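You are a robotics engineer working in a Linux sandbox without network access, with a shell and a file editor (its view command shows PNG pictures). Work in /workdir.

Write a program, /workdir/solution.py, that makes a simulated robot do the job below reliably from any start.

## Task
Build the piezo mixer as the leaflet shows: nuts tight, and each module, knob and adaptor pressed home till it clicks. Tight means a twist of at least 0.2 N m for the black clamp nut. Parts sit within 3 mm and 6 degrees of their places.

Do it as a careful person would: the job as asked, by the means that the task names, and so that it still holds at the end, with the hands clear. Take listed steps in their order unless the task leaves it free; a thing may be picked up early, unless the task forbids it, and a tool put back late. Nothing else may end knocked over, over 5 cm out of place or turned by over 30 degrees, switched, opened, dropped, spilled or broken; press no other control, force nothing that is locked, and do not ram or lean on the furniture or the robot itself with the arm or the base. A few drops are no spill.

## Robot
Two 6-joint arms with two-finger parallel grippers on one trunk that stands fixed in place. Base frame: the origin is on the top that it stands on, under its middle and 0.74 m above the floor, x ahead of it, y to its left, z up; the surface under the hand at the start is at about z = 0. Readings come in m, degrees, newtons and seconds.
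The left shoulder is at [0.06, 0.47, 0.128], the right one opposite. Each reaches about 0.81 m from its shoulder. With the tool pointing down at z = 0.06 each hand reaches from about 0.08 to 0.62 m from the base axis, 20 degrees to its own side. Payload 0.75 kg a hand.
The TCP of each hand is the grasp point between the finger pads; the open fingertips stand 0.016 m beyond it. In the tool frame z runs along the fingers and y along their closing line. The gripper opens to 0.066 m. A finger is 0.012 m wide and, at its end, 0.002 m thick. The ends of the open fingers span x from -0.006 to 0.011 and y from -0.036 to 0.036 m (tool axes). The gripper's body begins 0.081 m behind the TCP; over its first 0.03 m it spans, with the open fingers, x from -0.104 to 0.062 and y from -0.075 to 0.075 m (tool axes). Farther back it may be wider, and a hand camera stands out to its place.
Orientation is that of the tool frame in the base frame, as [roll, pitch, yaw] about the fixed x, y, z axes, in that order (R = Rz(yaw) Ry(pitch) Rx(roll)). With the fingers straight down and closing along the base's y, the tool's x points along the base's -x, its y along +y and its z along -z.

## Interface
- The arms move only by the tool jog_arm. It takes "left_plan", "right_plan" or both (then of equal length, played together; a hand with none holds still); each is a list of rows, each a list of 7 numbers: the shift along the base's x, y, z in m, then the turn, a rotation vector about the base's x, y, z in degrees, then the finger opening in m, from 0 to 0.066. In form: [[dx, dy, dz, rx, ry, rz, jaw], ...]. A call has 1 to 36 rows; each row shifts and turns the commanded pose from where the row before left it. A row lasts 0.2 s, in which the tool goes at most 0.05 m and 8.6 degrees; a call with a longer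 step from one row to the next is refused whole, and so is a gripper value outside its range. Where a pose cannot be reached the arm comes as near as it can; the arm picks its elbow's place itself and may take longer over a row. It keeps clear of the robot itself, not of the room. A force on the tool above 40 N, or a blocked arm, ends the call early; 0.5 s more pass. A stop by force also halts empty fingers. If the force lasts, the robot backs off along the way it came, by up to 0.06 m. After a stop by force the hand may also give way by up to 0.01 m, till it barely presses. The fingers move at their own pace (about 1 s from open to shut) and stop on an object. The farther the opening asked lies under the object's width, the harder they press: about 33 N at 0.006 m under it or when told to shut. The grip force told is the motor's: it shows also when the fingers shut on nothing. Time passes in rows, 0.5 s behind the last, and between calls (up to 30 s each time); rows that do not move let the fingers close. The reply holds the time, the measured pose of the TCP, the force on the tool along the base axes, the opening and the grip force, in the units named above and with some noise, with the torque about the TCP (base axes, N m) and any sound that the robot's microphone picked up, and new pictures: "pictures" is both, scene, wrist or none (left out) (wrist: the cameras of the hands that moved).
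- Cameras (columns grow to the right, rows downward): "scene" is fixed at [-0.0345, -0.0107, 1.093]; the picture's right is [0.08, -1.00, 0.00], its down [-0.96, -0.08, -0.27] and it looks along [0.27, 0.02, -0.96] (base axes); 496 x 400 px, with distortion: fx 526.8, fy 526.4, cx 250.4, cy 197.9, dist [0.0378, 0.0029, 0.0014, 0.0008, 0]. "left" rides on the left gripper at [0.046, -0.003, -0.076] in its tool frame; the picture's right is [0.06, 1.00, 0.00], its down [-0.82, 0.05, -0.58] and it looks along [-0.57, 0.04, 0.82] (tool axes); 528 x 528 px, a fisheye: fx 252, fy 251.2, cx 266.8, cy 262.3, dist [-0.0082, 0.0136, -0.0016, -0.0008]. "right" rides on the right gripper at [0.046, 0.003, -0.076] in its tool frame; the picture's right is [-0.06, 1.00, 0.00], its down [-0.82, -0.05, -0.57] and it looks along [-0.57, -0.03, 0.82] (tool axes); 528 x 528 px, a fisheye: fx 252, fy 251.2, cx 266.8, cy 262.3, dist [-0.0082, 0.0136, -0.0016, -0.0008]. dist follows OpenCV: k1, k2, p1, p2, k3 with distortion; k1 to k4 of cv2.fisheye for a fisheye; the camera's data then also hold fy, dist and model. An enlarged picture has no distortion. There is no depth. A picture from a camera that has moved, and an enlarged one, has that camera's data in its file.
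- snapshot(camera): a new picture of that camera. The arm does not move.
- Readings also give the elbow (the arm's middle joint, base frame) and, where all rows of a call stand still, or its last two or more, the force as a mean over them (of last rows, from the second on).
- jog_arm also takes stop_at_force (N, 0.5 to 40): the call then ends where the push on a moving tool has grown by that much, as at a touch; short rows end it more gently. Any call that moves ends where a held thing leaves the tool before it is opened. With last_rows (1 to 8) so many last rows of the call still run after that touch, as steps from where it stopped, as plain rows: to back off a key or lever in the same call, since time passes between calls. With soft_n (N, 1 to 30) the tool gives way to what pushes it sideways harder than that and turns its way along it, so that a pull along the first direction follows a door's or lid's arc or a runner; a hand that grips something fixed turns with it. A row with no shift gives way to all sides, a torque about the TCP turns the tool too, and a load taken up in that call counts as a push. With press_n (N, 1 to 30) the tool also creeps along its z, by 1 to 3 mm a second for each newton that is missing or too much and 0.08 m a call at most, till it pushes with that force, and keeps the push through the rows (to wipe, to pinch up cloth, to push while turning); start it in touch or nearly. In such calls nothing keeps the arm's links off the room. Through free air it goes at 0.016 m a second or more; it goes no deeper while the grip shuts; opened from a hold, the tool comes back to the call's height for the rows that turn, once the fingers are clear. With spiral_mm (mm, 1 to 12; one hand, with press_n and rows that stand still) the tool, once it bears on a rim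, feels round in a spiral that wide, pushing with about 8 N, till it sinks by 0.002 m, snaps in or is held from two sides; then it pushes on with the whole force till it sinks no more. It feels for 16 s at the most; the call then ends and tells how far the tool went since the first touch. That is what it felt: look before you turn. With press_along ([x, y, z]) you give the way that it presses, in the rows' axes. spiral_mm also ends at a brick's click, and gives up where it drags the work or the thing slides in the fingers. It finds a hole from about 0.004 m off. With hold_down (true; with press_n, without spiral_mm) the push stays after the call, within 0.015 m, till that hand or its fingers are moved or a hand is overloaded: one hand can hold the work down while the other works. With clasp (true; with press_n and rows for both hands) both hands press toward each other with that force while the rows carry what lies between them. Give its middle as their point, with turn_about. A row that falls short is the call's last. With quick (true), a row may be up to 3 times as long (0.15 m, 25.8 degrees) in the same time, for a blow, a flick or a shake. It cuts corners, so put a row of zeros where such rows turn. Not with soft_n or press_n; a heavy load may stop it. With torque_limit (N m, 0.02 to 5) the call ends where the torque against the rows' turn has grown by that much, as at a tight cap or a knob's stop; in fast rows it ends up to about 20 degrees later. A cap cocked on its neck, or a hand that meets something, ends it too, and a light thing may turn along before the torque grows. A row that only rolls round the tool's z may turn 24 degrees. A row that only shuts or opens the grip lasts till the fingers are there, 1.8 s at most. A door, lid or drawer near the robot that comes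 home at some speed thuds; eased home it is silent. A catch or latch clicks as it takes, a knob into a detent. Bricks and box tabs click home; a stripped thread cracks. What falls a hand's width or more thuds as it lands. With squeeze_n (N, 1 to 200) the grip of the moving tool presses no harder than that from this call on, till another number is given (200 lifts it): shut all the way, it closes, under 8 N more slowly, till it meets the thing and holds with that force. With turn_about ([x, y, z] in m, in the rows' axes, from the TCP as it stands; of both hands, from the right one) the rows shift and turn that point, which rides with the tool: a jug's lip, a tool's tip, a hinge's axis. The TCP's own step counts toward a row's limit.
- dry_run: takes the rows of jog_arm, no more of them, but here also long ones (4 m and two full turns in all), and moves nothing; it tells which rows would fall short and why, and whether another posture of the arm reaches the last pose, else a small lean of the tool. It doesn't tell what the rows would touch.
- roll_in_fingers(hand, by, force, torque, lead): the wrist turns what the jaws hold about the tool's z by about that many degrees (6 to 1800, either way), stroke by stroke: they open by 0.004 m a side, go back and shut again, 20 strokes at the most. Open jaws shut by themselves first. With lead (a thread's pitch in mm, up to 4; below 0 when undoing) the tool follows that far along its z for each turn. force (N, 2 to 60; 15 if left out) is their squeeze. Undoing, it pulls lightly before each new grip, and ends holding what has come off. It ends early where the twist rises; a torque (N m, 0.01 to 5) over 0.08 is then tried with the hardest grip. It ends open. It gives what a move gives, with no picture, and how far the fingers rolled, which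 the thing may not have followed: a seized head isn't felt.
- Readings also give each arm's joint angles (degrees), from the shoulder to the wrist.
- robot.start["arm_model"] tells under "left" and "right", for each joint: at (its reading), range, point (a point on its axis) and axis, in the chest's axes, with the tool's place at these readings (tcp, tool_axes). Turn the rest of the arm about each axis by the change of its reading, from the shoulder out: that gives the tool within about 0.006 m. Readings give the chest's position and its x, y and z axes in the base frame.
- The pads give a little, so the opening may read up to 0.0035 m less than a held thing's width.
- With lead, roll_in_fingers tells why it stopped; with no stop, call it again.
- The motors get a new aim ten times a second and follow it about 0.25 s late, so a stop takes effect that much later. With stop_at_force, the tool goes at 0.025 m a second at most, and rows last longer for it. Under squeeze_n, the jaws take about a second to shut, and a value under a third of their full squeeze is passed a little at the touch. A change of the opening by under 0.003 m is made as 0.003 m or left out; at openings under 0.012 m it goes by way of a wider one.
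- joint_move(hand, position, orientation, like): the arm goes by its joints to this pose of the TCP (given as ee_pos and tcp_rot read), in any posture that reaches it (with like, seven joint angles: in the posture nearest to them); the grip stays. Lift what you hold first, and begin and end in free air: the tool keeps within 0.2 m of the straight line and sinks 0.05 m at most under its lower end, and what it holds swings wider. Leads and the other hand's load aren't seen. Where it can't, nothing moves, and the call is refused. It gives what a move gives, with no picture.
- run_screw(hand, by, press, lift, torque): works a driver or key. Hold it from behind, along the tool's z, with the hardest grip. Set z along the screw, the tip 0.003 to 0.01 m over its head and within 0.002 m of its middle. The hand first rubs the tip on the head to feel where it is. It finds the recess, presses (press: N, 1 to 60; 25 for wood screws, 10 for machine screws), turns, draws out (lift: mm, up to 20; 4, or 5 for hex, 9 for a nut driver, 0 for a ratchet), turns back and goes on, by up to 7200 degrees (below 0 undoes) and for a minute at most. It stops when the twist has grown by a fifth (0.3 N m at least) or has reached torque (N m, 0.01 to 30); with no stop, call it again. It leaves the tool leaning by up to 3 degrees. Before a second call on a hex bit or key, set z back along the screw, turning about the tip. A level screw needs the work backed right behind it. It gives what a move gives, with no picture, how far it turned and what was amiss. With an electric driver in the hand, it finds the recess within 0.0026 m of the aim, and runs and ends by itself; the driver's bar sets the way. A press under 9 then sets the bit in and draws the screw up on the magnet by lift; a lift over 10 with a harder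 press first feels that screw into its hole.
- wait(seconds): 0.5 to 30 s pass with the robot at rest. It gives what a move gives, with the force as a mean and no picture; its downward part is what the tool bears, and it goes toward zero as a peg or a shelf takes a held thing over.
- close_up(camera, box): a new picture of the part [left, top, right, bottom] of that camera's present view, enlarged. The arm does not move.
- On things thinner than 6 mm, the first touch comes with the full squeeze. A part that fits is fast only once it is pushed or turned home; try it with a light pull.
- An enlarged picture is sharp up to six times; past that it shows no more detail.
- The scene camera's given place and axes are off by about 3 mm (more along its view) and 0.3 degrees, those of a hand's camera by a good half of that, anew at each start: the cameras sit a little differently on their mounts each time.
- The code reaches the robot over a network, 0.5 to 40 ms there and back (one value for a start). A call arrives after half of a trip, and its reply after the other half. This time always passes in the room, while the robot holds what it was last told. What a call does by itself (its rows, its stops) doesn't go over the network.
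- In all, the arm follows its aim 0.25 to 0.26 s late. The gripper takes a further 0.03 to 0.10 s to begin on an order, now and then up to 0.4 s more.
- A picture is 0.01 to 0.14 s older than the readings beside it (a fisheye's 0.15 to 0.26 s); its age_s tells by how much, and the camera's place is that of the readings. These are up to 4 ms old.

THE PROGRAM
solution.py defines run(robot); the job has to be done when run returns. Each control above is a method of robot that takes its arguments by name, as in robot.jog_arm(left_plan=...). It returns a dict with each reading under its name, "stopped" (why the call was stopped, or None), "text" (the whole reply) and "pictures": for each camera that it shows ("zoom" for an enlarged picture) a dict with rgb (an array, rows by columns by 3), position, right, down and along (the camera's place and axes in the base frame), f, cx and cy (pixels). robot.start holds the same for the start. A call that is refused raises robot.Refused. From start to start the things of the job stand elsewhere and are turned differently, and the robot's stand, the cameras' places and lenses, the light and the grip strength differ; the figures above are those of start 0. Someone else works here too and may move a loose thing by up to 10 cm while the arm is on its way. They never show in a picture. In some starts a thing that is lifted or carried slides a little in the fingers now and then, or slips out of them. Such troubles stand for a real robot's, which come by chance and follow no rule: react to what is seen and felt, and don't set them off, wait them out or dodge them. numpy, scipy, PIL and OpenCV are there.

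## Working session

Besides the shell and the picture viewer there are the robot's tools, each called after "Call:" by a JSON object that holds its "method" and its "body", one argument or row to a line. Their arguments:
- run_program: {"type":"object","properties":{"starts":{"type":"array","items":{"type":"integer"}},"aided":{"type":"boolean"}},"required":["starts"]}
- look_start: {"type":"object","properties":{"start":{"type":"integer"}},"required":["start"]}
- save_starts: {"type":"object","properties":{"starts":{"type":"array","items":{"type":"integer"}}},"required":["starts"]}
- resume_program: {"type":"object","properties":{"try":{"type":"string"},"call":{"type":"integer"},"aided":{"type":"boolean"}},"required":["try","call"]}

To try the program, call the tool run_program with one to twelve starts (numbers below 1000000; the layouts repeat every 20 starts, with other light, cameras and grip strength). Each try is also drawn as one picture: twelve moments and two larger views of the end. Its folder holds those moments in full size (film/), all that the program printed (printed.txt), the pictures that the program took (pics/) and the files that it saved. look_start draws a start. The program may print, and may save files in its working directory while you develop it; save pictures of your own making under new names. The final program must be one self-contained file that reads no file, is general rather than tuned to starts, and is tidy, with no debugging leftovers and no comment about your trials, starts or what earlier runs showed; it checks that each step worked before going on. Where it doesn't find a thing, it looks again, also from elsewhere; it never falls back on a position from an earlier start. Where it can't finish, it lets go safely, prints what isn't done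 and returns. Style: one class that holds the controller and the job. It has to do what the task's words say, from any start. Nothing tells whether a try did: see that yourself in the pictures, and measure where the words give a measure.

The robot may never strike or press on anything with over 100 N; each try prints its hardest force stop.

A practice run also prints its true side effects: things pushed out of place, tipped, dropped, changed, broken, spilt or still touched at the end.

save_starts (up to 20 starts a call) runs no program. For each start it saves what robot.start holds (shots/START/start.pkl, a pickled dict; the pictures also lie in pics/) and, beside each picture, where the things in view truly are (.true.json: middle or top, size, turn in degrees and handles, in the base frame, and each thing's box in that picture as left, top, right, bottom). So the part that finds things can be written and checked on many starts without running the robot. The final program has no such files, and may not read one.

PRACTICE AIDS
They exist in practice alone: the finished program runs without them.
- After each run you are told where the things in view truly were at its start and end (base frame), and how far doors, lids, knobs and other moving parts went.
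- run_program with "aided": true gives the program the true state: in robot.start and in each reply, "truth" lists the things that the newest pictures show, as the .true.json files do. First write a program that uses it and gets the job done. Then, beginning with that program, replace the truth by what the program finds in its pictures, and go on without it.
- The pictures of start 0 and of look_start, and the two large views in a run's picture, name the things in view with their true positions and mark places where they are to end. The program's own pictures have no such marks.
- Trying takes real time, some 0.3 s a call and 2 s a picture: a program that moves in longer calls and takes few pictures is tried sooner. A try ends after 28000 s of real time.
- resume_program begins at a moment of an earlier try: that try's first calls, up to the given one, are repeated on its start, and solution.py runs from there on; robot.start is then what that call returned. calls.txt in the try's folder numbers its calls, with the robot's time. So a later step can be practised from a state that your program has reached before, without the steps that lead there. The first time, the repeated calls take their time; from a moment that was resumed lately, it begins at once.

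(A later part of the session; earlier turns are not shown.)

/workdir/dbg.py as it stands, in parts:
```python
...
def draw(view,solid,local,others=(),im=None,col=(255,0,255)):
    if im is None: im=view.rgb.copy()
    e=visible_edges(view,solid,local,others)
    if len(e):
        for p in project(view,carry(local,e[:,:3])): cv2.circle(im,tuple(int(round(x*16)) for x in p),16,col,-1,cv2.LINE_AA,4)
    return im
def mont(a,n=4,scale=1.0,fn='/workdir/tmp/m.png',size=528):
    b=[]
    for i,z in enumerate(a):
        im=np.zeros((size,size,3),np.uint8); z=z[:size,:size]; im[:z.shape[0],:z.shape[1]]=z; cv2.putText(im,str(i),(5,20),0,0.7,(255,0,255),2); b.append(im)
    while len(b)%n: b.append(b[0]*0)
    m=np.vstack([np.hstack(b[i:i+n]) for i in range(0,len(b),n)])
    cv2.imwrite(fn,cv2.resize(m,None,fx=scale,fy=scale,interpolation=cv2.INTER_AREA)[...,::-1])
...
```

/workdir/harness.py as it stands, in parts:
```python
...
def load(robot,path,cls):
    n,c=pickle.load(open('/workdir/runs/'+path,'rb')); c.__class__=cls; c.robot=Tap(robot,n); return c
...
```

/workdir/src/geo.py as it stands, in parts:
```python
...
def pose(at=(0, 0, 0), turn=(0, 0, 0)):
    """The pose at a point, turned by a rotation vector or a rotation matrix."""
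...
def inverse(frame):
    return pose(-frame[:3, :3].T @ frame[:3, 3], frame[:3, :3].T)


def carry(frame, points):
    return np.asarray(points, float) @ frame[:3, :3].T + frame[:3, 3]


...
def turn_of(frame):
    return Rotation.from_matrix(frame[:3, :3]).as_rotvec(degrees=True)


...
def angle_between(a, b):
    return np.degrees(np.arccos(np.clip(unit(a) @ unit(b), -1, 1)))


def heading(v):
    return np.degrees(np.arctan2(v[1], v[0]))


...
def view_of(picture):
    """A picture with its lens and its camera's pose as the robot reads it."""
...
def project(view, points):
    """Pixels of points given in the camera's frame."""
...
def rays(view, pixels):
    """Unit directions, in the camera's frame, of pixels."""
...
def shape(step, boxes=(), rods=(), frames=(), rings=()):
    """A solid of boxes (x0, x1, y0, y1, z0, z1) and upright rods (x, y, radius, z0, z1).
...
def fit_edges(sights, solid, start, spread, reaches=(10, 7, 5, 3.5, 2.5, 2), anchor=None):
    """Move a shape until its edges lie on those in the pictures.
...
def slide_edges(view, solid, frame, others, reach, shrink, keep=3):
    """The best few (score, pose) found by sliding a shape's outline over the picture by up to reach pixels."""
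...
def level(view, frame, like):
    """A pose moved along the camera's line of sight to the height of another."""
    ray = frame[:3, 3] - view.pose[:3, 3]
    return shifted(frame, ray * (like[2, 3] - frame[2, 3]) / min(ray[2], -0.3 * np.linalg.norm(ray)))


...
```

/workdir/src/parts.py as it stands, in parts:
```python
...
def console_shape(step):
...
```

```bash
cd /workdir && cat harness.py m.py dbg.py t_data.py t_phys.py
```

```text
import sys; sys.path.insert(0,'/workdir/src')
import pickle, re, numpy as np, cv2
from geo import *
np.set_printoptions(precision=2,suppress=True,linewidth=200)
class Tap:
    def __init__(s,robot,n=0): s._r=robot; s.n=n; s.start=robot.start; s.Refused=robot.Refused; s.loud=False; s.last=None
    def __getattr__(s,name):
        f=getattr(s._r,name)
        def g(**k):
            r=f(**k); s.n+=1; s.last=r
            if s.loud and name!='close_up' or r.get('stopped') or 'heard' in r['text'] or 'out of reach' in r['text']: print(f'[{s.n}]',name,{a:b for a,b in k.items() if 'plan' not in a},brief(r))
            return r
        return g
def brief(r):
    return ' | '.join(l for l in r['text'].split('\n') if not re.match(r'(left|right)(_| joints allow)|chest|t:|pictures|truth',l))[:700]
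def save(c,name):
    r=c.robot; c.robot=None; pickle.dump((r.n,c),open(f'ck_{name}.pkl','wb')); c.robot=r; print('checkpoint',name,r.n)
def load(robot,path,cls):
    n,c=pickle.load(open('/workdir/runs/'+path,'rb')); c.__class__=cls; c.robot=Tap(robot,n); return c
def truth(robot,name):
    t=robot.start['truth']; t=t if isinstance(t,list) else t['things']
    return [x for x in t if name in x['name']]
count=[0]
def show(view,items,tag=''):
    im=view.rgb.copy(); back=inverse(view.pose)
    for k,(solid,frame,others) in enumerate(items):
        e=visible_edges(view,solid,back@frame,[(s,back@f) for s,f in others])
        if len(e):
            for p in project(view,carry(back@frame,e[:,:3])): cv2.circle(im,tuple(int(round(x*16)) for x in p),14,[(255,0,255),(255,128,0),(0,255,255)][k%3],-1,cv2.LINE_AA,4)
    cv2.putText(im,tag,(30,20),0,0.6,(255,0,255),2)
    cv2.imwrite(f'v{count[0]:03d}_{tag.split()[0] if tag else ""}.jpg',im[...,::-1]); count[0]+=1
import sys,glob; sys.path.insert(0,'/workdir')
from dbg import *
d=sorted(glob.glob('/workdir/runs/'+sys.argv[1]+'*'))[-1]
f=[x for a in (sys.argv[2] if len(sys.argv)>2 else 'v*').split(',') for x in sorted(glob.glob(d+'/'+a+'.jpg')+glob.glob(d+'/'+a+'.png'))]
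sl=eval('np.s_['+sys.argv[3]+']') if len(sys.argv)>3 else slice(None)
f=f[sl][:20]; n=min(len(f),4 if len(f)<=12 else 5)
mont([cv2.imread(x)[...,::-1] for x in f],n=n,scale=float(sys.argv[4]) if len(sys.argv)>4 else min(1,3/n))
print([x.split('/')[-1] for x in f])
import sys; sys.path.insert(0,'/workdir/src')
from geo import *
import pickle
np.set_printoptions(precision=2,suppress=True,linewidth=200)
def draw(view,solid,local,others=(),im=None,col=(255,0,255)):
    if im is None: im=view.rgb.copy()
    e=visible_edges(view,solid,local,others)
    if len(e):
        for p in project(view,carry(local,e[:,:3])): cv2.circle(im,tuple(int(round(x*16)) for x in p),16,col,-1,cv2.LINE_AA,4)
    return im
def mont(a,n=4,scale=1.0,fn='/workdir/tmp/m.png',size=528):
    b=[]
    for i,z in enumerate(a):
        im=np.zeros((size,size,3),np.uint8); z=z[:size,:size]; im[:z.shape[0],:z.shape[1]]=z; cv2.putText(im,str(i),(5,20),0,0.7,(255,0,255),2); b.append(im)
    while len(b)%n: b.append(b[0]*0)
    m=np.vstack([np.hstack(b[i:i+n]) for i in range(0,len(b),n)])
    cv2.imwrite(fn,cv2.resize(m,None,fx=scale,fy=scale,interpolation=cv2.INTER_AREA)[...,::-1])
def tcp(r,h): return pose(1000*np.array(r[h+'_ee_pos']),Rotation.from_euler('xyz',r[h+'_tcp_rot'],degrees=True).as_matrix())
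def calib(make,P,free,obs,reaches=(5,4,3,2,2),spread=[20]*3+[8]*3):
    """obs: list of (views, local pose). Gauss-Newton on dims with poses eliminated."""
    P=dict(P); obs=[[o[0] if isinstance(o[0],list) else [o[0]],o[1]] for o in obs]
    for reach in reaches:
        S=make(P); H=np.zeros((len(free),)*2); g=np.zeros(len(free)); tot=[]
        Sd=[make({**P,k:P[k]+1e-4}) for k in free]
        for o in obs:
            f=fit_edges([(v,np.eye(4),()) for v in o[0]],S,o[1],spread,reaches=(reach,reach*.7)); o[1]=f.pose; loc=f.pose
            def alle(s):
                eye=inverse(loc)[:3,3]; edges=[s.edges]
                for x,y,radius,z0,z1 in s.rods:
                    away=eye[:2]-(x,y); sp=np.arccos(min(1,radius/np.linalg.norm(away)))
                    for a in np.arctan2(away[1],away[0])+np.array([-sp,sp]):
                        foot=(x+radius*np.cos(a),y+radius*np.sin(a)); edges.append(line_points((*foot,z0),(*foot,z1),s.step))
                return np.vstack(edges)
            e=alle(S); eye=inverse(loc)[:3,3]; JP=[];JD=[];G=[];C=[]
            for v in o[0]:
                ok=in_picture(v,project(v,carry(loc,e[:,:3])))&(cast(S,eye,e[:,:3]-eye,0.03).min(axis=0)>1)
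                px,n=edge_pixels(v,loc,e[ok]); gap,cl=find_edges(v,px,n,reach)
                pull=np.column_stack([((project(v,carry(loc,e[ok,:3]+0.01*a))-px)*n).sum(1)/0.01 for a in (X,Y,Z)])
                JP.append(np.hstack([pull,np.radians(np.cross(e[ok,:3],pull))])); cols=[]
                for s in Sd:
                    e2=alle(s); cols.append((pull*(e2-e)[ok,:3]).sum(1)/1e-4 if e2.shape==e.shape else np.zeros(ok.sum()))
                JD.append(np.column_stack(cols)); G.append(gap); C.append(cl)
            Jp,Jd,gap,cl=np.vstack(JP),np.vstack(JD),np.concatenate(G),np.concatenate(C)
            w=cl/(1+(gap/max(0.8,reach*.4))**2)**2
            A=Jp.T@(w[:,None]*Jp)+1e-3*np.eye(6); B=Jp.T@(w[:,None]*Jd)
            H+=Jd.T@(w[:,None]*Jd)-B.T@np.linalg.solve(A,B); g+=Jd.T@(w*gap)-B.T@np.linalg.solve(A,Jp.T@(w*gap)); tot.append(f.share)
        d=np.linalg.solve(H+np.eye(len(free))*1,g)
        for k,x in zip(free,d): P[k]+=x
    print({k:round(float(P[k]),2) for k in P},np.round(tot,2))
    return P,obs
def search(v,S,W,reach=100,shrink=4,yaws=(-5,0,5),dzs=(-8,0,8),views=None,spread=[20,20,20,8,8,8]):
    c=[]
    for yaw in yaws:
        for dz in dzs: c+=slide_edges(v,S,inverse(v.pose)@pose(W[:3,3]+[0,0,dz],(0,0,yaw))@pose(turn=W[:3,:3]),(),reach,shrink)
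    c.sort(key=lambda x:-x[0])
    fs=[fit_edges([(v,np.eye(4),())],S,f,spread,reaches=(14,12,10,8,6,5,3.5,2.5,2)) for s,f in c[:8]]
    return max(fs,key=lambda f:f.count)
import json,glob
def loadview(path,arm=None):
    from arm import true_camera,true_pose
    d=json.load(open(path[:-3]+'json')); d['rgb']=cv2.imread(path)[...,::-1].copy(); v=view_of(d); v.given=v.pose
    if arm: 
        read=v.pose@inverse(arm.mount); v.tool=true_pose(arm,read,arm.error); v.pose=true_camera(arm,read,v.given,arm.error)
    return v
import sys; sys.path.insert(0,'/workdir')
from harness import *
from ctl import *
import time
def aim_at(arm,P,yaw,lean,d):
    T=hand_pose((0,0,0),yaw,lean); cam=T@arm.mount
    return shifted(T,P-d*(cam[:3,2]-0.25*cam[:3,1])-cam[:3,3])
def box(x0,x1,y0,y1,z=20): return [(x,y,z) for x in(x0,x1) for y in(y0,y1)]
def run(robot):
    c=Control(Tap(robot)); L,R=c.arms.values(); C=console_shape(3); log=[]
    def keep(tag,v,arm=None): v.soft=None; v.ridges={}; log.append(dict(tag=tag,view=v,side=arm and arm.side,q=[joints(a,a.pose) for a in(L,R)]))
    park=lambda arm: hand_pose((250,500*arm.sign,260),0)
    for arm in (L,R): c.travel(arm,park(arm),240)
    t0=time.process_time()
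    v=c.picture(None,box(130,520,-230,230,44),1.0)
    f=c.search(v,console_shape(6),[pose((x,y,44.5),yaw*Z) for x in(240,320,400) for y in(-80,0,80) for yaw in range(-30,31,6)],50,[60,60,.5,.1,.1,6])
    v=c.picture(None,carry(f.pose,C.edges[:,:3])); g=fit_edges([(v,v.pose,())],C,f.pose,[5,5,.2,.05,.05,2]); W=c.console=g.pose
    print('scene',round(f.share,2),round(g.share,2),W[:3,3],turn_of(W),round(time.process_time()-t0,1)); keep('console',v)
    keep('full',c.picture(None,box(-900,900,-900,900)))
    for x in(30,290):
        for y in(-460,-150,160): keep('scene',c.picture(None,box(x,x+290,y,y+310),1.0))
    for arm in (L,R):
        sh=[]
        for yaw,lean,y,d in((-30,0,60,200),(-110,-20,40,180),(10,28,60,200),(80,0,50,180),(150,20,70,180),(-20,-22,10,180)):
            T=aim_at(arm,carry(W,(-10,y*arm.sign,0)),yaw*arm.sign,lean,d)
            if slack(arm,T)<2: sh.append('skip'); continue
            c.travel(arm,T,150)
            v=c.picture(arm,carry(c.console,[(x,y*arm.sign,0) for x in(-70,60) for y in (-40,120)]),1.0)
            n=len(arm.fixes)
            f=c.search(v,C,[c.console@pose(turn=r*Z) for r in((-6,-3,0,3,6) if n==0 else (0,))],30 if n==0 else 15,[20]*3+[8]*3)
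            sh.append(round(f.share,2))
            if f.share>.7:
                arm.fixes.append((arm.read,inverse(f.pose)@v.pose@inverse(v.given)@arm.read)); c.calibrate(W)
        print(arm.side,sh,arm.error)
        for x in(430,170):
            T=hand_pose((x+20,280*arm.sign,290),0,0); c.travel(arm,T,240)
            for y in(100,280): keep('hand',c.picture(arm,box(x-140,x+140,y*arm.sign,(y+190)*arm.sign),1.0),arm)
        c.travel(arm,park(arm),240)
    print('console',c.console[:3,3],turn_of(c.console)); c.scene.soft=None
    for a in(L,R): a.lens.soft=None
    pickle.dump(dict(log=log,console=c.console,scene_console=W,arms=c.arms,truth=robot.start.get('truth')),open('log.pkl','wb'))
import sys; sys.path.insert(0,'/workdir')
from harness import *
from ctl import *
C=console_shape(2)
def refine(views,solid,start,spread,others=()):
    s=[(v,v.pose,[*v.others,*others]) for v in views]; ray=unit(start[:3,3]-views[0].pose[:3,3])
    f=fit_edges(s,solid,start,spread)
    return max([f]+[fit_edges(s,solid,shifted(f.pose,d*ray),spread,(4,3,2,2),start) for d in(-2,2)],key=lambda f:f.count)
def rec(c,A,r,tag): print(tag,r['t'],np.r_[r[A.side+'_force'],r[A.side+'_torque']],'gap',round(A.gap,1),'rel',offset(c.seat,A.pose@A.grip))
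def pick(c,A,S,P,G,opening,tag):
    c.set_jaw(A,opening); c.travel(A,P@G@pose(-45*Z))
    v=c.picture(A,carry(P,S.edges[:,:3]),1.4); f=c.search(v,S,[P],8,[6,6,2,1,1,3]); f=refine([v],S,f.pose,[5,5,2,1,1,3]); show(v,[(S,f.pose,v.others)],tag)
    print(tag,round(f.share,2),offset(P,f.pose)); P=f.pose
    c.glide(A,P@G@pose(-22*Z)); v2=c.picture(A,carry(P,S.edges[:,:3]),1.2);  f=refine([v2],S,P,[2,2,2,1,1,3]); print('nearer',round(f.share,2),offset(P,f.pose)); P=f.pose
    c.glide(A,P@G,5); print(c.settle(A,P@G),offset(P@G,A.pose),A.force)
    A.grip=inverse(A.pose)@P; r=c.set_jaw(A,0); print('gap',A.gap,r[A.side+'_grip_force'],A.force)
    c.glide(A,shifted(A.pose,50*Z),6); print('gap',A.gap,A.force)
    v=c.picture(A,carry(A.pose@A.grip,S.edges[:,:3]),1.2); f=refine([v],S,A.pose@A.grip,[3]*3+[3]*3); show(v,[(S,f.pose,v.others)],'held')
    print('held',round(f.share,2),offset(A.pose@A.grip,f.pose)); A.grip=inverse(A.pose)@f.pose
def look(c,A,S,local,tag,extra=(),at=None,rad=45):
    v=c.picture(A,carry(c.seat,[(x,y,0) for x in(-rad,rad) for y in(-rad,rad)]),1.0)
    P=A.pose@A.grip if at is None else at
    u=c.picture(A,carry(P,S.edges[:,:3]),1.3)
    f=refine([u],S,P,[2]*3+[2]*3); oth=v.others+[(S,f.pose),*extra]
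    g=fit_edges([(v,v.pose,oth)],C,c.console,[2]*3+[.5]*3); show(v,[(S,f.pose,v.others),(C,g.pose,oth)],tag); show(u,[(S,f.pose,v.others)],tag)
    print(tag,round(f.share,2),round(g.share,2),offset(P,f.pose),offset(c.console,g.pose)); A.grip=inverse(A.pose)@f.pose; c.console=g.pose; c.seat=g.pose@local; print('  rel',offset(c.seat,f.pose))
def hover(c,A,S,local,h,extra=(),rad=45):
    c.seat=c.console@local; c.travel(A,shifted(c.seat,(h+12)*Z)@inverse(A.grip),130)
    for i in range(2):
        print(c.settle(A,shifted(c.seat,h*Z)@inverse(A.grip))); look(c,A,S,local,'over',extra,rad=rad)
    c.settle(A,shifted(c.seat,h*Z)@inverse(A.grip),(.5,.5,2))
def run(robot):
    c=load(robot,'013_start4/ck_over.pkl',Control); L,R=c.arms.values(); c.robot.n=87; c.call('wait',seconds=.5); R.jaw=24; R.aim=c.command_for(R,joints(R,R.pose))
    c.glide(R,shifted(R.pose,40*Z)); M=module_shape(3); extra=[(M,c.console@pose((20,-36,0)))]
    B=bar_shape(2); G=pose((0,0,-9))@hand_pose((0,0,0),-90,22)@pose((-2.5,0,-16)); P=pose((448,-40,27))
    print(slack(R,P@G),joints(R,P@G))
    pick(c,R,B,P,G,30,'bar'); local=pose((56,0,15))
    hover(c,R,B,local,34,extra,rad=90); save(c,'bar')
    r=c.glide(R,shifted(c.seat,2*Z)@inverse(R.grip),3); rec(c,R,r,'down'); look(c,R,B,local,'in',extra,rad=90)
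    r=c.send(R,[R.aim]*6,press_n=6,soft_n=2,press_along=[0,0,-1]); rec(c,R,r,'press')
    r=c.send(R,[R.aim]*6,press_n=1,soft_n=2,press_along=[0,0,-1]); rec(c,R,r,'unload')
    rec(c,R,c.set_jaw(R,26),'open'); c.glide(R,shifted(R.pose,40*Z),8); look(c,R,B,local,'end',extra,at=c.seat,rad=90); extra.append((B,c.seat))
    N=nut_shape(1); G=hand_pose((0,0,5+16),30); P=pose((427,-344,9))
    pick(c,R,N,P,G,40,'nut'); local=pose((56,-106,15))
    hover(c,R,N,local,22,extra); c.extra=extra; save(c,'nut')
    r=c.send(R,[R.aim]*6,press_n=5,soft_n=2,press_along=[0,0,-1]); rec(c,R,r,'press'); look(c,R,N,local,'on',extra)
    c.robot.loud=True
    r=c.call('roll_in_fingers',hand='right',by=720,lead=1,force=15); rec(c,R,r,'roll'); look(c,R,N,local,'rolled',extra)
```

```bash
cd /workdir && cat > tmp/v1.py <<'E'
import sys; sys.path.insert(0,'/workdir')
from dbg import *
for s in (100,105):
    d=pickle.load(open(f'/workdir/runs/019_start{s}/log.pkl','rb'))
    print([ (l['tag'],l['view'].rgb.shape, round(l['view'].focal[0])) for l in d['log']])
    mont([l['view'].rgb for l in d['log']],n=4,scale=0.8,fn=f'/workdir/tmp/m{s}.png')
E
python tmp/v1.py
```

```text
[('console', (394, 496, 3), 1614), ('full', (394, 496, 3), 527), ('scene', (394, 496, 3), 1320), ('scene', (394, 496, 3), 1138), ('scene', (394, 496, 3), 938), ('scene', (394, 496, 3), 1510), ('scene', (394, 496, 3), 1319), ('scene', (394, 496, 3), 1283), ('hand', (528, 528, 3), 348), ('hand', (528, 528, 3), 227), ('hand', (528, 528, 3), 354), ('hand', (528, 528, 3), 227), ('hand', (528, 528, 3), 357), ('hand', (528, 528, 3), 227), ('hand', (528, 528, 3), 354), ('hand', (528, 528, 3), 227)]
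[('console', (394, 496, 3), 1580), ('full', (394, 496, 3), 457), ('scene', (394, 496, 3), 1399), ('scene', (394, 496, 3), 1176), ('scene', (394, 496, 3), 955), ('scene', (394, 496, 3), 1492), ('scene', (394, 496, 3), 1281), ('scene', (394, 496, 3), 1055), ('hand', (528, 528, 3), 350), ('hand', (528, 528, 3), 228), ('hand', (528, 528, 3), 361), ('hand', (528, 528, 3), 228), ('hand', (528, 528, 3), 349), ('hand', (528, 528, 3), 227), ('hand', (528, 528, 3), 355), ('hand', (528, 528, 3), 227)]
```

View /workdir/tmp/m100.png

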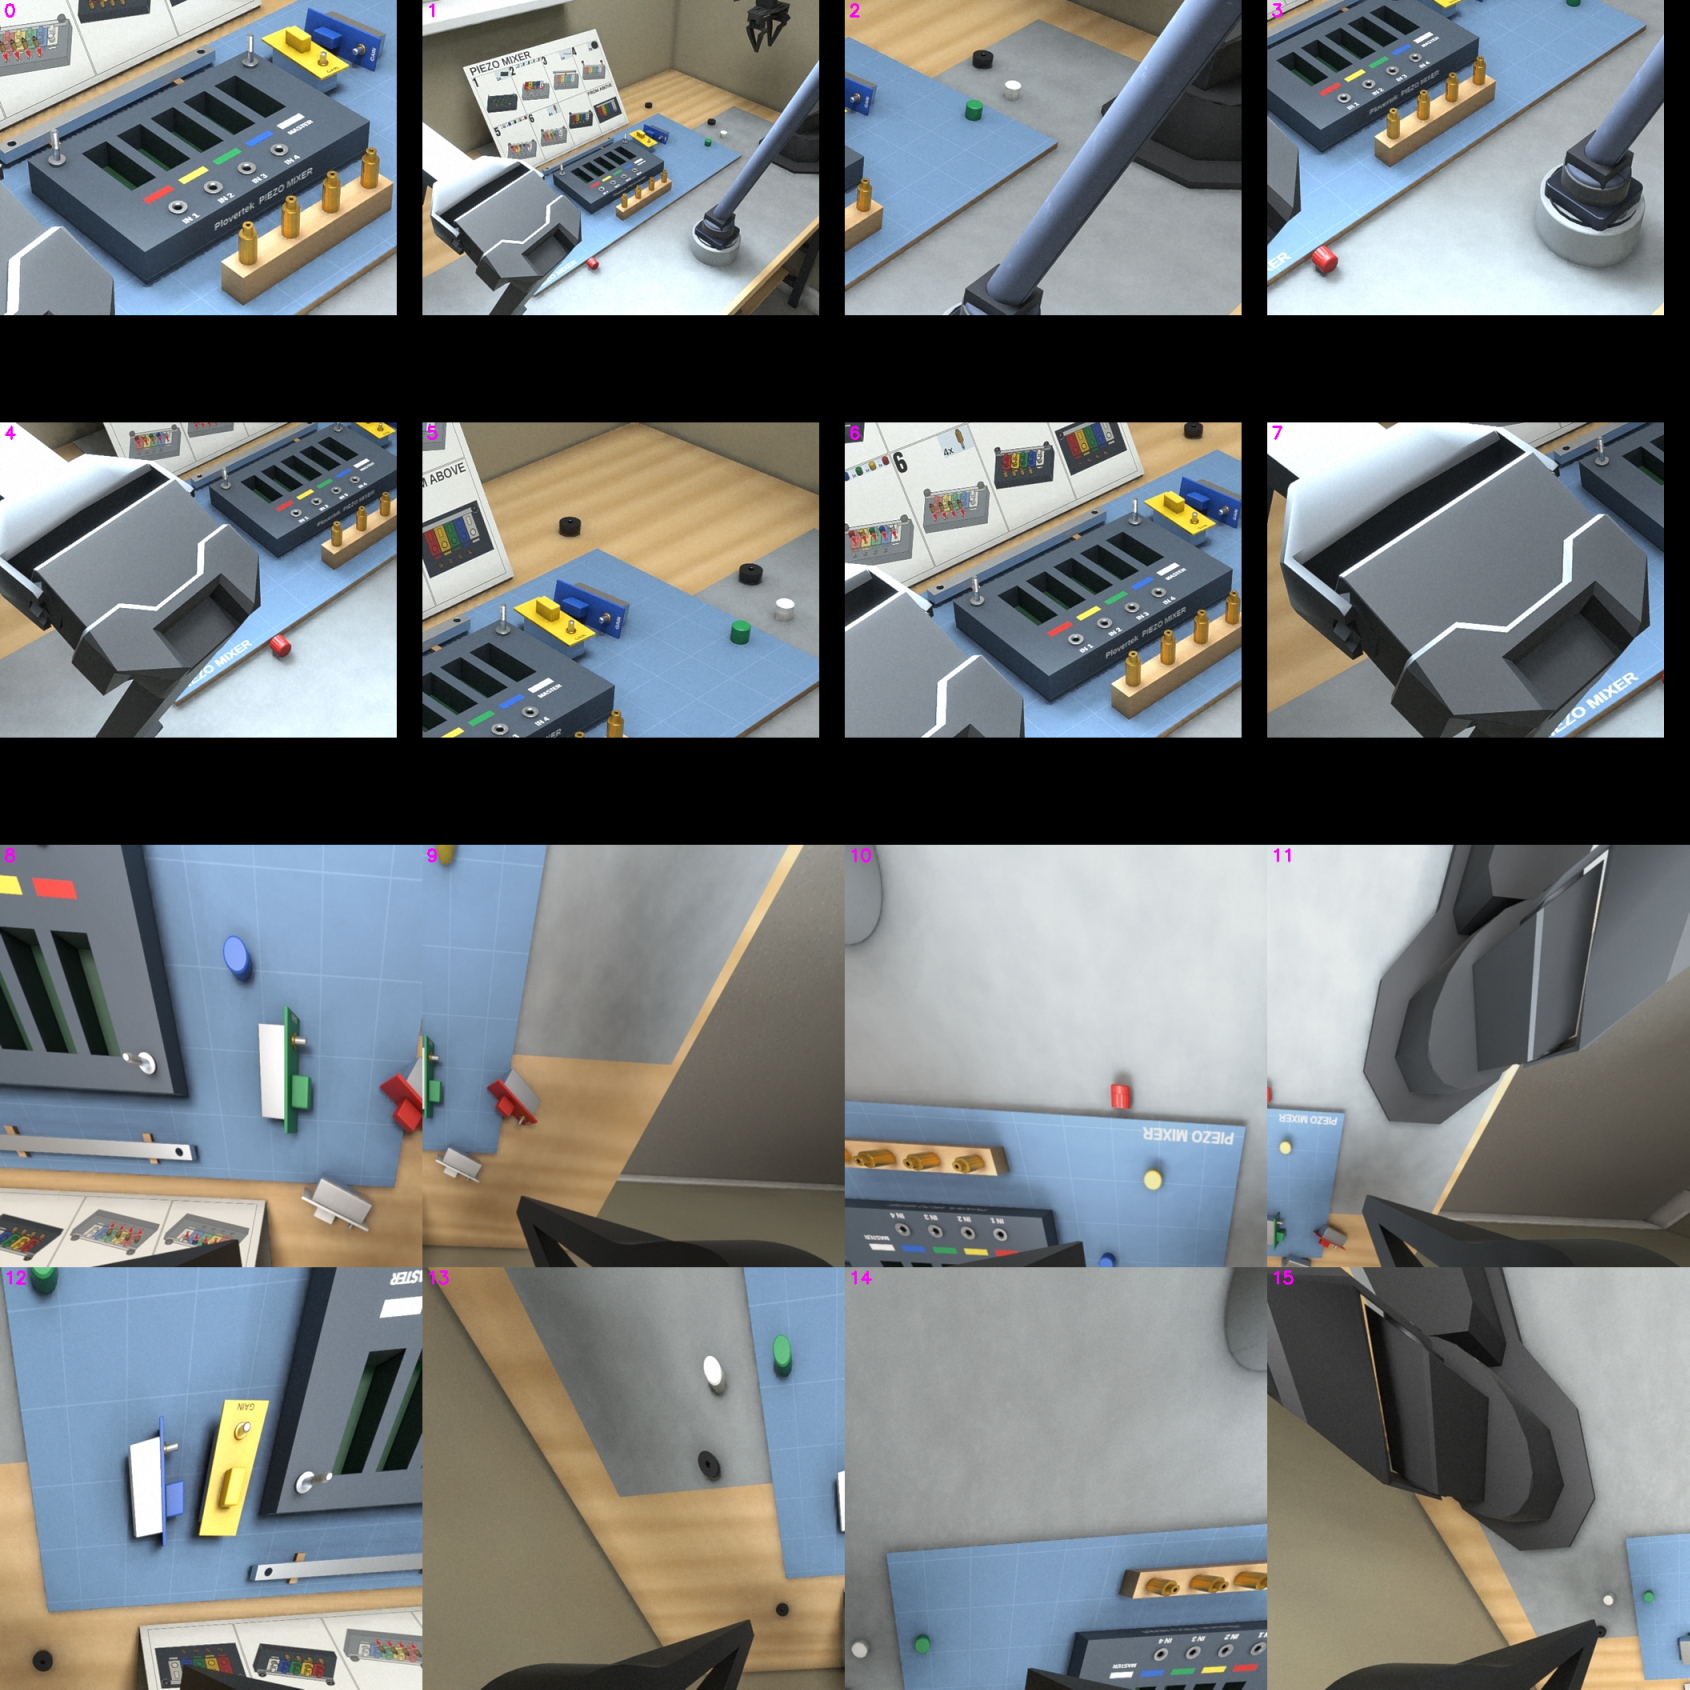

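View /workdir/tmp/m105.png

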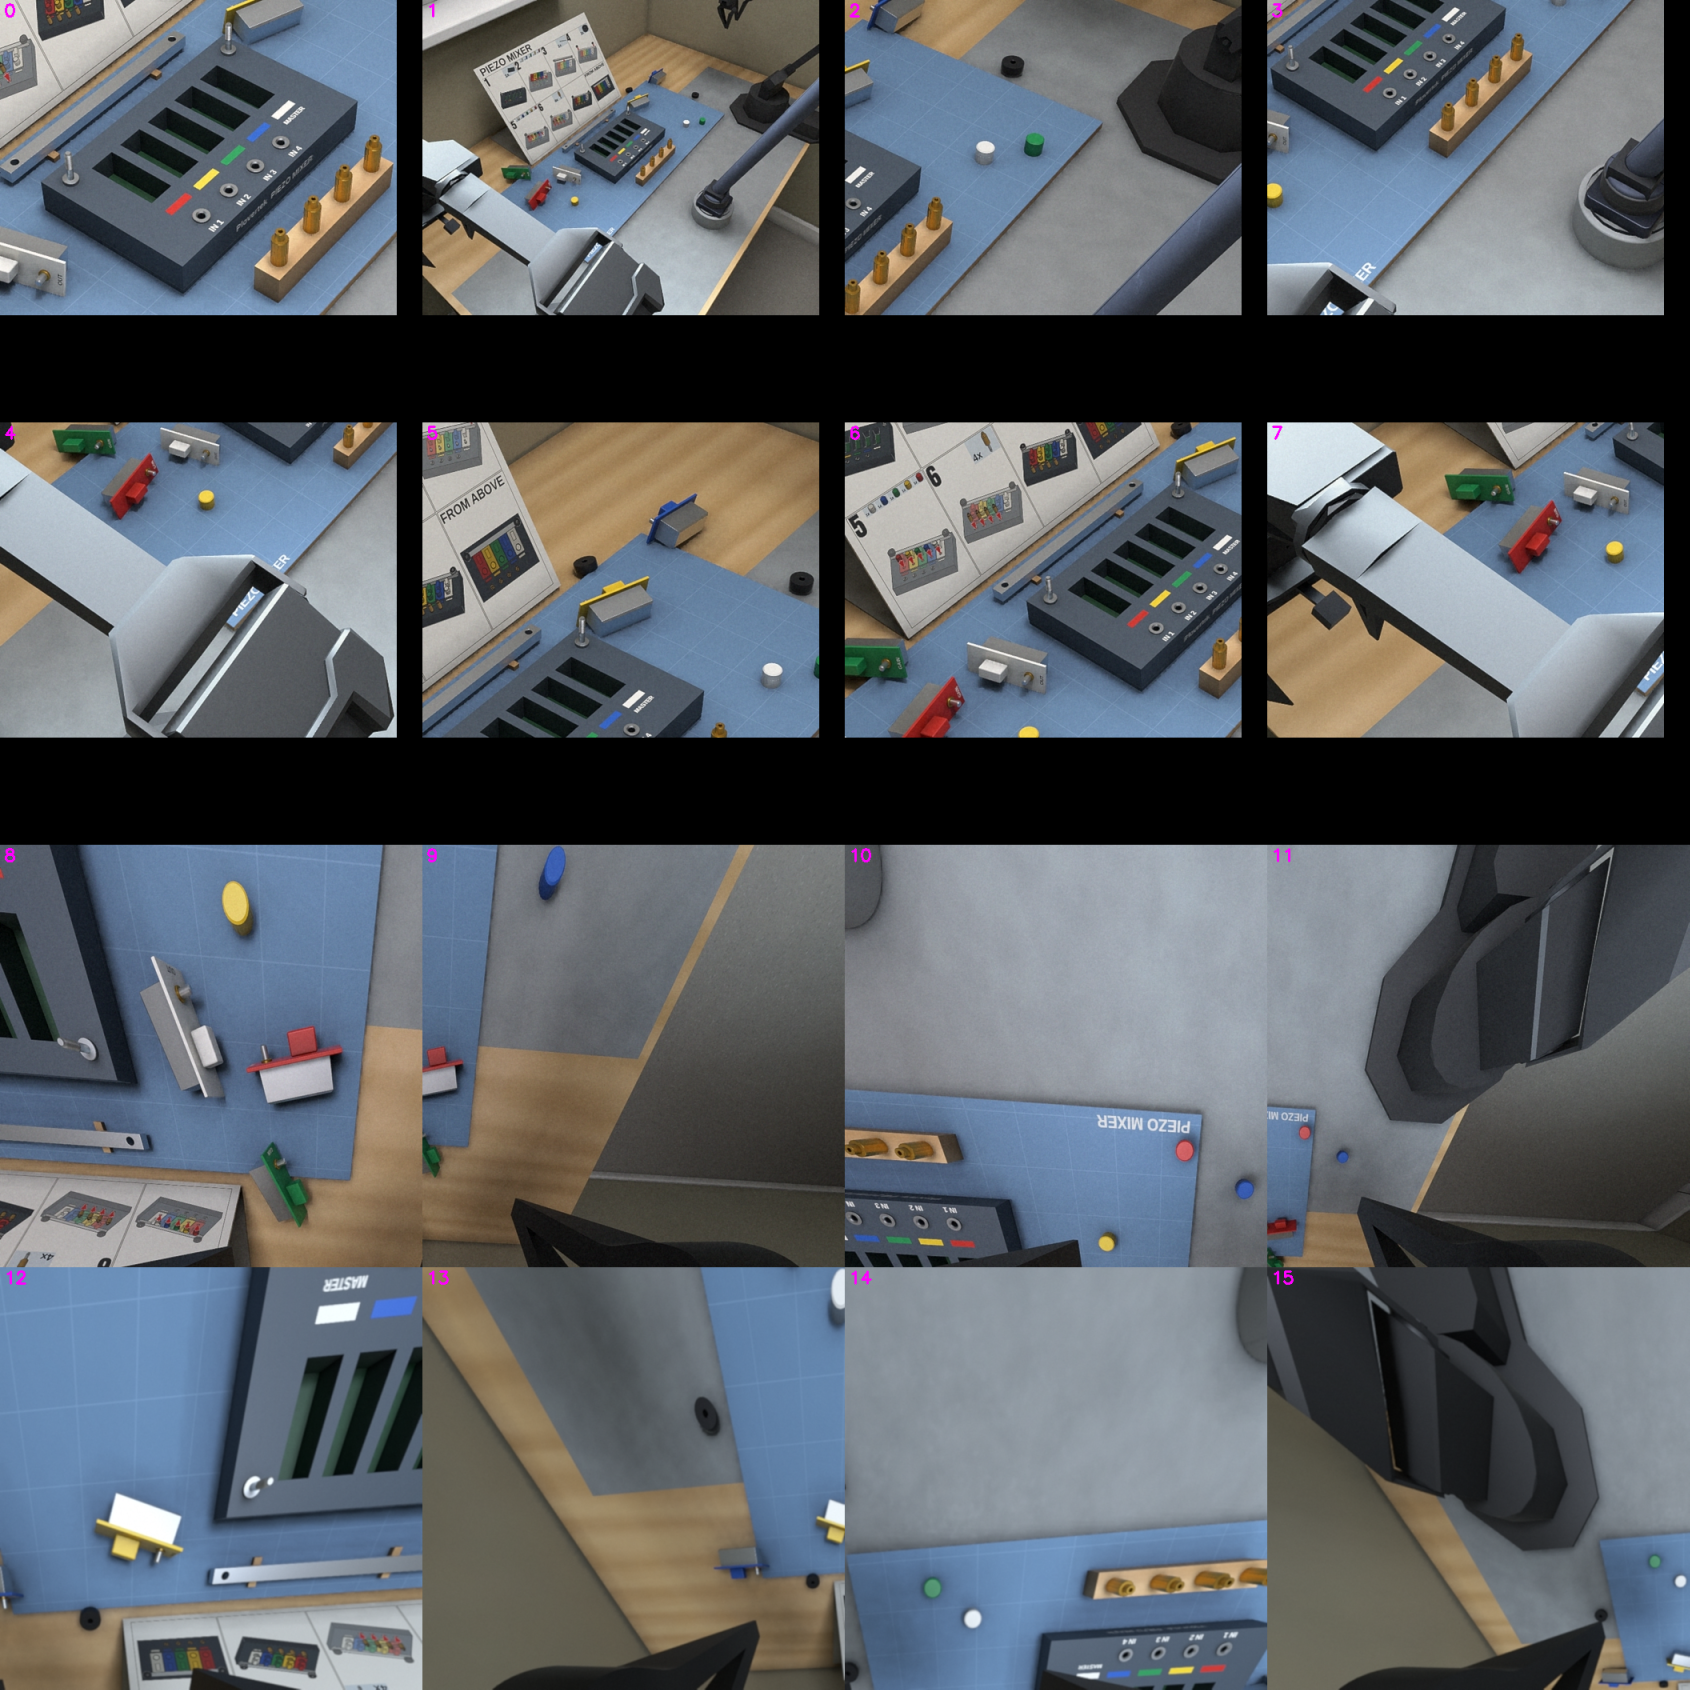

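```bash
cd /workdir && cat > tmp/v2.py <<'E'
import sys; sys.path.insert(0,'/workdir')
from dbg import *
from parts import *
out=[]
for s in (100,105):
    d=pickle.load(open(f'/workdir/runs/019_start{s}/log.pkl','rb')); W=d['console']; print(s,W[:3,3],turn_of(W))
    V=[l['view'] for l in d['log']]
    for v in V: v.soft=cv2.GaussianBlur(v.rgb.astype(np.float32),(0,0),.9)
    def hit(i,px,z):
        v=V[i]; p=np.array(px)/0.8-np.array([i%4,i//4])*528; r=v.pose[:3,:3]@rays(v,[p])[0]; P=v.pose[:3,3]+r*(z-v.pose[2,3])/r[2]; return carry(inverse(W),P)
    if s==100:
        for n,i,px,z in (('mat FL',8,(393,1186),9),('mat NL',10,(1245,1125),9),('mat FR',12,(48,1611),9),('mat NR',14,(888,1554),9),('leafL',8,(265,1200),0),('leafR',12,(141,1627),0),('sup',8,(148,1135),15),('sup',8,(156,1163),15),('sup',8,(10,1128),15),('sup',12,(301,1554),15),('sup',12,(295,1584),15)): print(n,hit(i,px,z))
    else:
        for n,i,px,z in (('mat FL',8,(351,1178),9),('mat NL',10,(1202,1114),9),('mat FR',12,(14,1613),9),('mat NR',14,(849,1555),9),('leafL',8,(241,1186),0),('leafR',12,(124,1621),0)): print(n,hit(i,px,z))
    # scene camera corrected by console
    v=V[1]; C=console_shape(3)
    for tilt,H,x0 in ((20,270,170),):
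        L=shape(5,boxes=[(0,1,-200,200,0,H)]); F=W@pose((x0,0,-44.5),tilt*Y)
        F2=d['scene_console']@inverse(W)@F
        out.append(cv2.resize(draw(v,L,inverse(v.pose)@F2)[:264,:264],None,fx=2,fy=2))
    out.append(cv2.resize(V[1].rgb[:264,:264],None,fx=2,fy=2))
mont(out,n=2)
E
python tmp/v2.py
```

```text
100 [322.15  10.71  45.06] [-0.09 -0.05  0.05]
mat FL [147.79 341.95 -35.66]
mat NL [-172.    338.12  -35.37]
mat FR [ 149.7  -340.47  -36.74]
mat NR [-167.48 -338.18  -36.44]
leafL [174.18 189.44 -44.93]
leafR [ 177.   -230.5   -45.59]
sup [112.28  75.4  -30.05]
sup [138.32  75.91 -30.07]
sup [114.19 -64.8  -30.27]
sup [110.61 -71.35 -30.28]
sup [138.46 -67.99 -30.3 ]
105 [318.17 -37.32  44.21] [-0.02  0.05  0.18]
mat FL [144.69 343.88 -34.98]
mat NL [-173.31  342.38  -35.25]
mat FR [ 151.44 -336.62  -35.18]
mat NR [-166.66 -336.51  -35.45]
leafL [162.73 212.47 -44.  ]
leafR [ 170.05 -206.15  -44.13]
```

View /workdir/tmp/m.png

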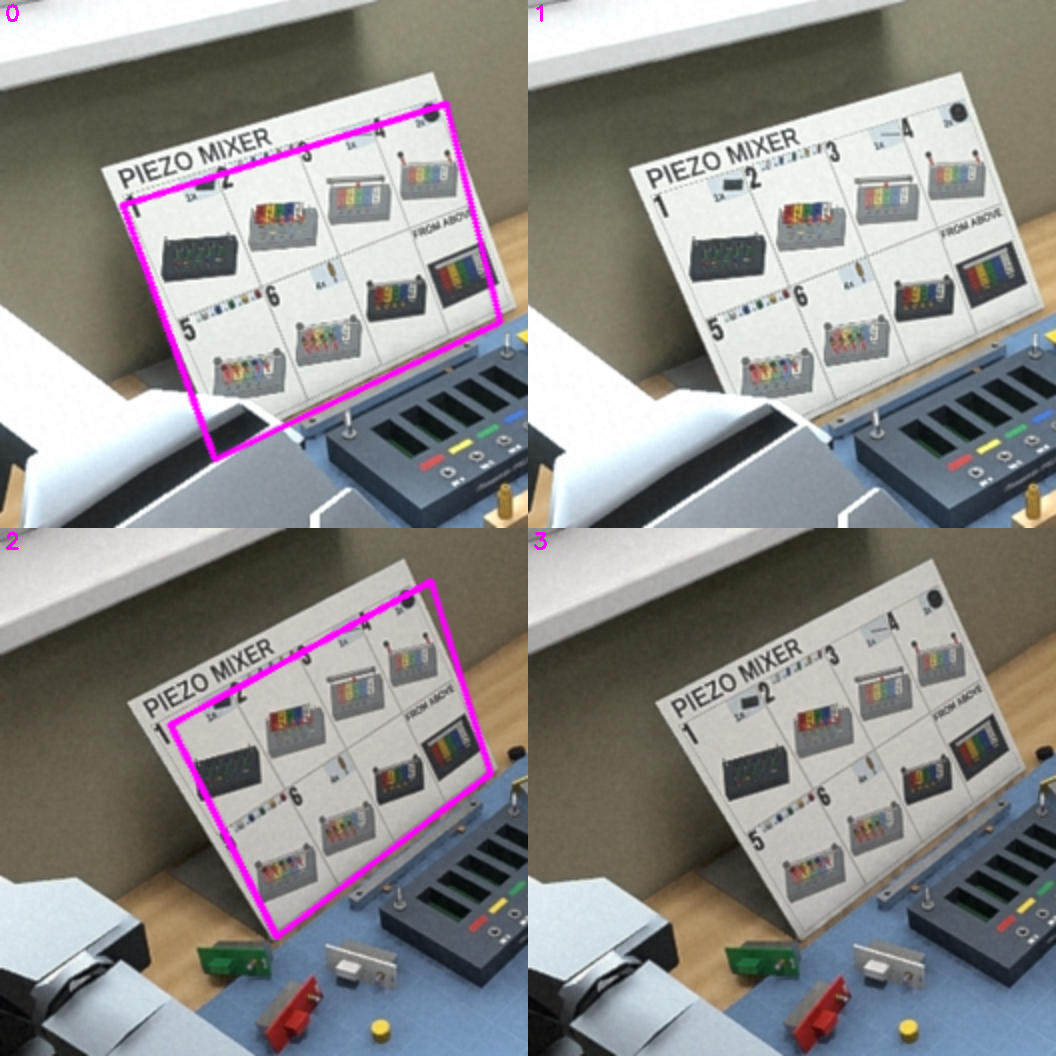

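```bash
cd /workdir && cat > tmp/v3.py <<'E'
import sys; sys.path.insert(0,'/workdir')
from dbg import *
from parts import *
out=[]
L=shape(6,boxes=[(0,1,-210,210,0,297)])
for s in range(20):
    st=pickle.load(open(f'/workdir/shots/{s}/start.pkl','rb')); v=view_of(st['pictures']['scene'])
    t=json.load(open(glob.glob(f'/workdir/shots/{s}/pics/*scene.true.json')[0])); t=t if isinstance(t,list) else t['things']
    if s==0: print([ (x['name'],list(x)) for x in t][:3],[x['name'] for x in t])
    bar=[x for x in t if 'bar' in x['name']][0]; b=1000*np.array(bar.get('middle',bar.get('top')))
    c=[]
    for tilt in (10,15,20,25):
        for yaw in range(-9,10,3):
            g=pose((b[0]+45,b[1],0),yaw*Z)@pose(turn=tilt*Y)
            c+=[(sc,level(v,v.pose@f,g)) for sc,f in slide_edges(v,L,inverse(v.pose)@g,(),20,1)]
    c.sort(key=lambda x:-x[0])
    f=max([fit_edges([(v,v.pose,())],L,F,[20,20,3,.3,5,5],(5,4,3,2,2)) for _,F in c[:6]],key=lambda f:f.count)
    print(s,b[:2],f.pose[:3,3]-b*(1,1,0),'yaw',round(heading(f.pose[:3,1])-90,1),'tilt',round(angle_between(f.pose[:3,2],Z),1),round(f.share,2))
    im=v.rgb.copy()
    for p in project(v,carry(inverse(v.pose)@f.pose,L.edges[::3,:3])): cv2.circle(im,tuple(int(x) for x in p),1,(255,0,255),-1)
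    out.append(im)
mont(out,n=5,scale=.7,size=496)
E
python tmp/v3.py
```

```text
[('locking bar', ['name', 'centre', 'size', 'yaw', 'tilt', 'foot_top_z', 'box']), ('red module', ['name', 'centre', 'size', 'yaw', 'tilt', 'foot_top_z', 'box']), ('yellow module', ['name', 'centre', 'size', 'yaw', 'tilt', 'foot_top_z', 'box'])] ['locking bar', 'red module', 'yellow module', 'green module', 'blue module', 'white module', 'red gain knob', 'yellow gain knob', 'green gain knob', 'blue gain knob', 'white master knob', 'gold jack adaptor', 'gold jack adaptor', 'gold jack adaptor', 'gold jack adaptor', 'black clamp nut']Traceback (most recent call last):
  File "/workdir/tmp/v3.py", line 10, in <module>
    bar=[x for x in t if 'bar' in x['name']][0]; b=1000*np.array(bar.get('middle',bar.get('top')))
                                                   ~~~~^~~~~~~~~~~~~~~~~~~~~~~~~~~~~~~~~~~~~~~~~~~
TypeError: unsupported operand type(s) for *: 'int' and 'NoneType'
```

View /workdir/tmp/m.png

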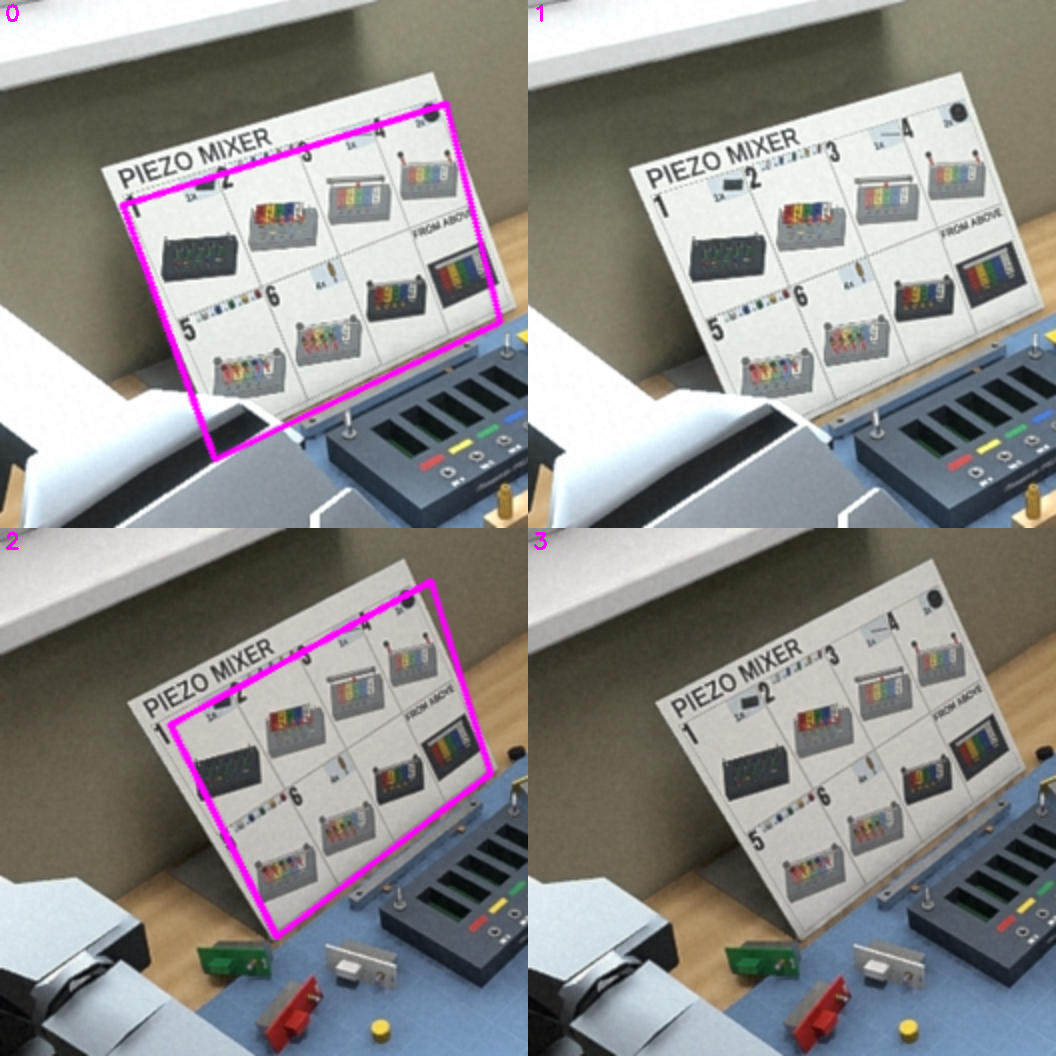

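```bash
cd /workdir && sed -i "s/bar.get('middle',bar.get('top'))/bar['centre']/; /if s==0: print/d" tmp/v3.py && python tmp/v3.py
```

```text
0 [448.  10.] [ 58.   -12.18   1.5 ] yaw -0.9 tilt 27.0 0.7
1 [398.  10.] [53.28 -5.54  4.21] yaw -0.4 tilt 25.6 0.76
2 [448. -40.] [60.45  3.74 -4.13] yaw 2.3 tilt 23.7 0.68
3 [498. -40.] [32.82  6.98 14.08] yaw 0.6 tilt 29.8 0.74
4 [448. -40.] [54.13 -4.14  6.03] yaw -1.3 tilt 29.2 0.8
5 [448. -40.] [40.46  8.05  9.63] yaw 0.5 tilt 23.1 0.61
6 [498.  10.] [ 49.56 -13.92   7.48] yaw 1.7 tilt 28.0 0.92
7 [498.  10.] [70.3  11.77 -4.96] yaw 1.7 tilt 22.8 0.8
8 [448. -40.] [58.32  0.16  3.47] yaw -1.3 tilt 29.3 0.81
9 [448. -40.] [43.42  5.7   4.06] yaw -1.0 tilt 28.9 0.8
10 [398.  10.] [59.09 -3.08 -3.08] yaw -1.3 tilt 24.2 0.65
11 [448. -40.] [45.79 -4.93  8.19] yaw 0.2 tilt 29.0 0.64
12 [448. -40.] [97.68  0.96 -1.71] yaw -0.9 tilt 19.3 0.82
13 [448. -40.] [ 36.06  -6.14 -12.02] yaw 0.1 tilt 27.9 0.78
14 [448.  10.] [64.1  25.75 10.73] yaw -0.5 tilt 27.8 0.82
15 [398.  10.] [50.08 -9.26 14.82] yaw 1.4 tilt 30.9 0.66
16 [448.  10.] [56.17  2.41  4.29] yaw -1.9 tilt 28.0 0.87
17 [448. -40.] [52.02  4.13  5.04] yaw -1.2 tilt 28.2 0.89
18 [448. -40.] [ 57.75 -14.8    1.54] yaw 0.7 tilt 21.6 0.79
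19 [398.  10.] [46.59 -6.19 11.57] yaw 1.3 tilt 19.9 0.72
```

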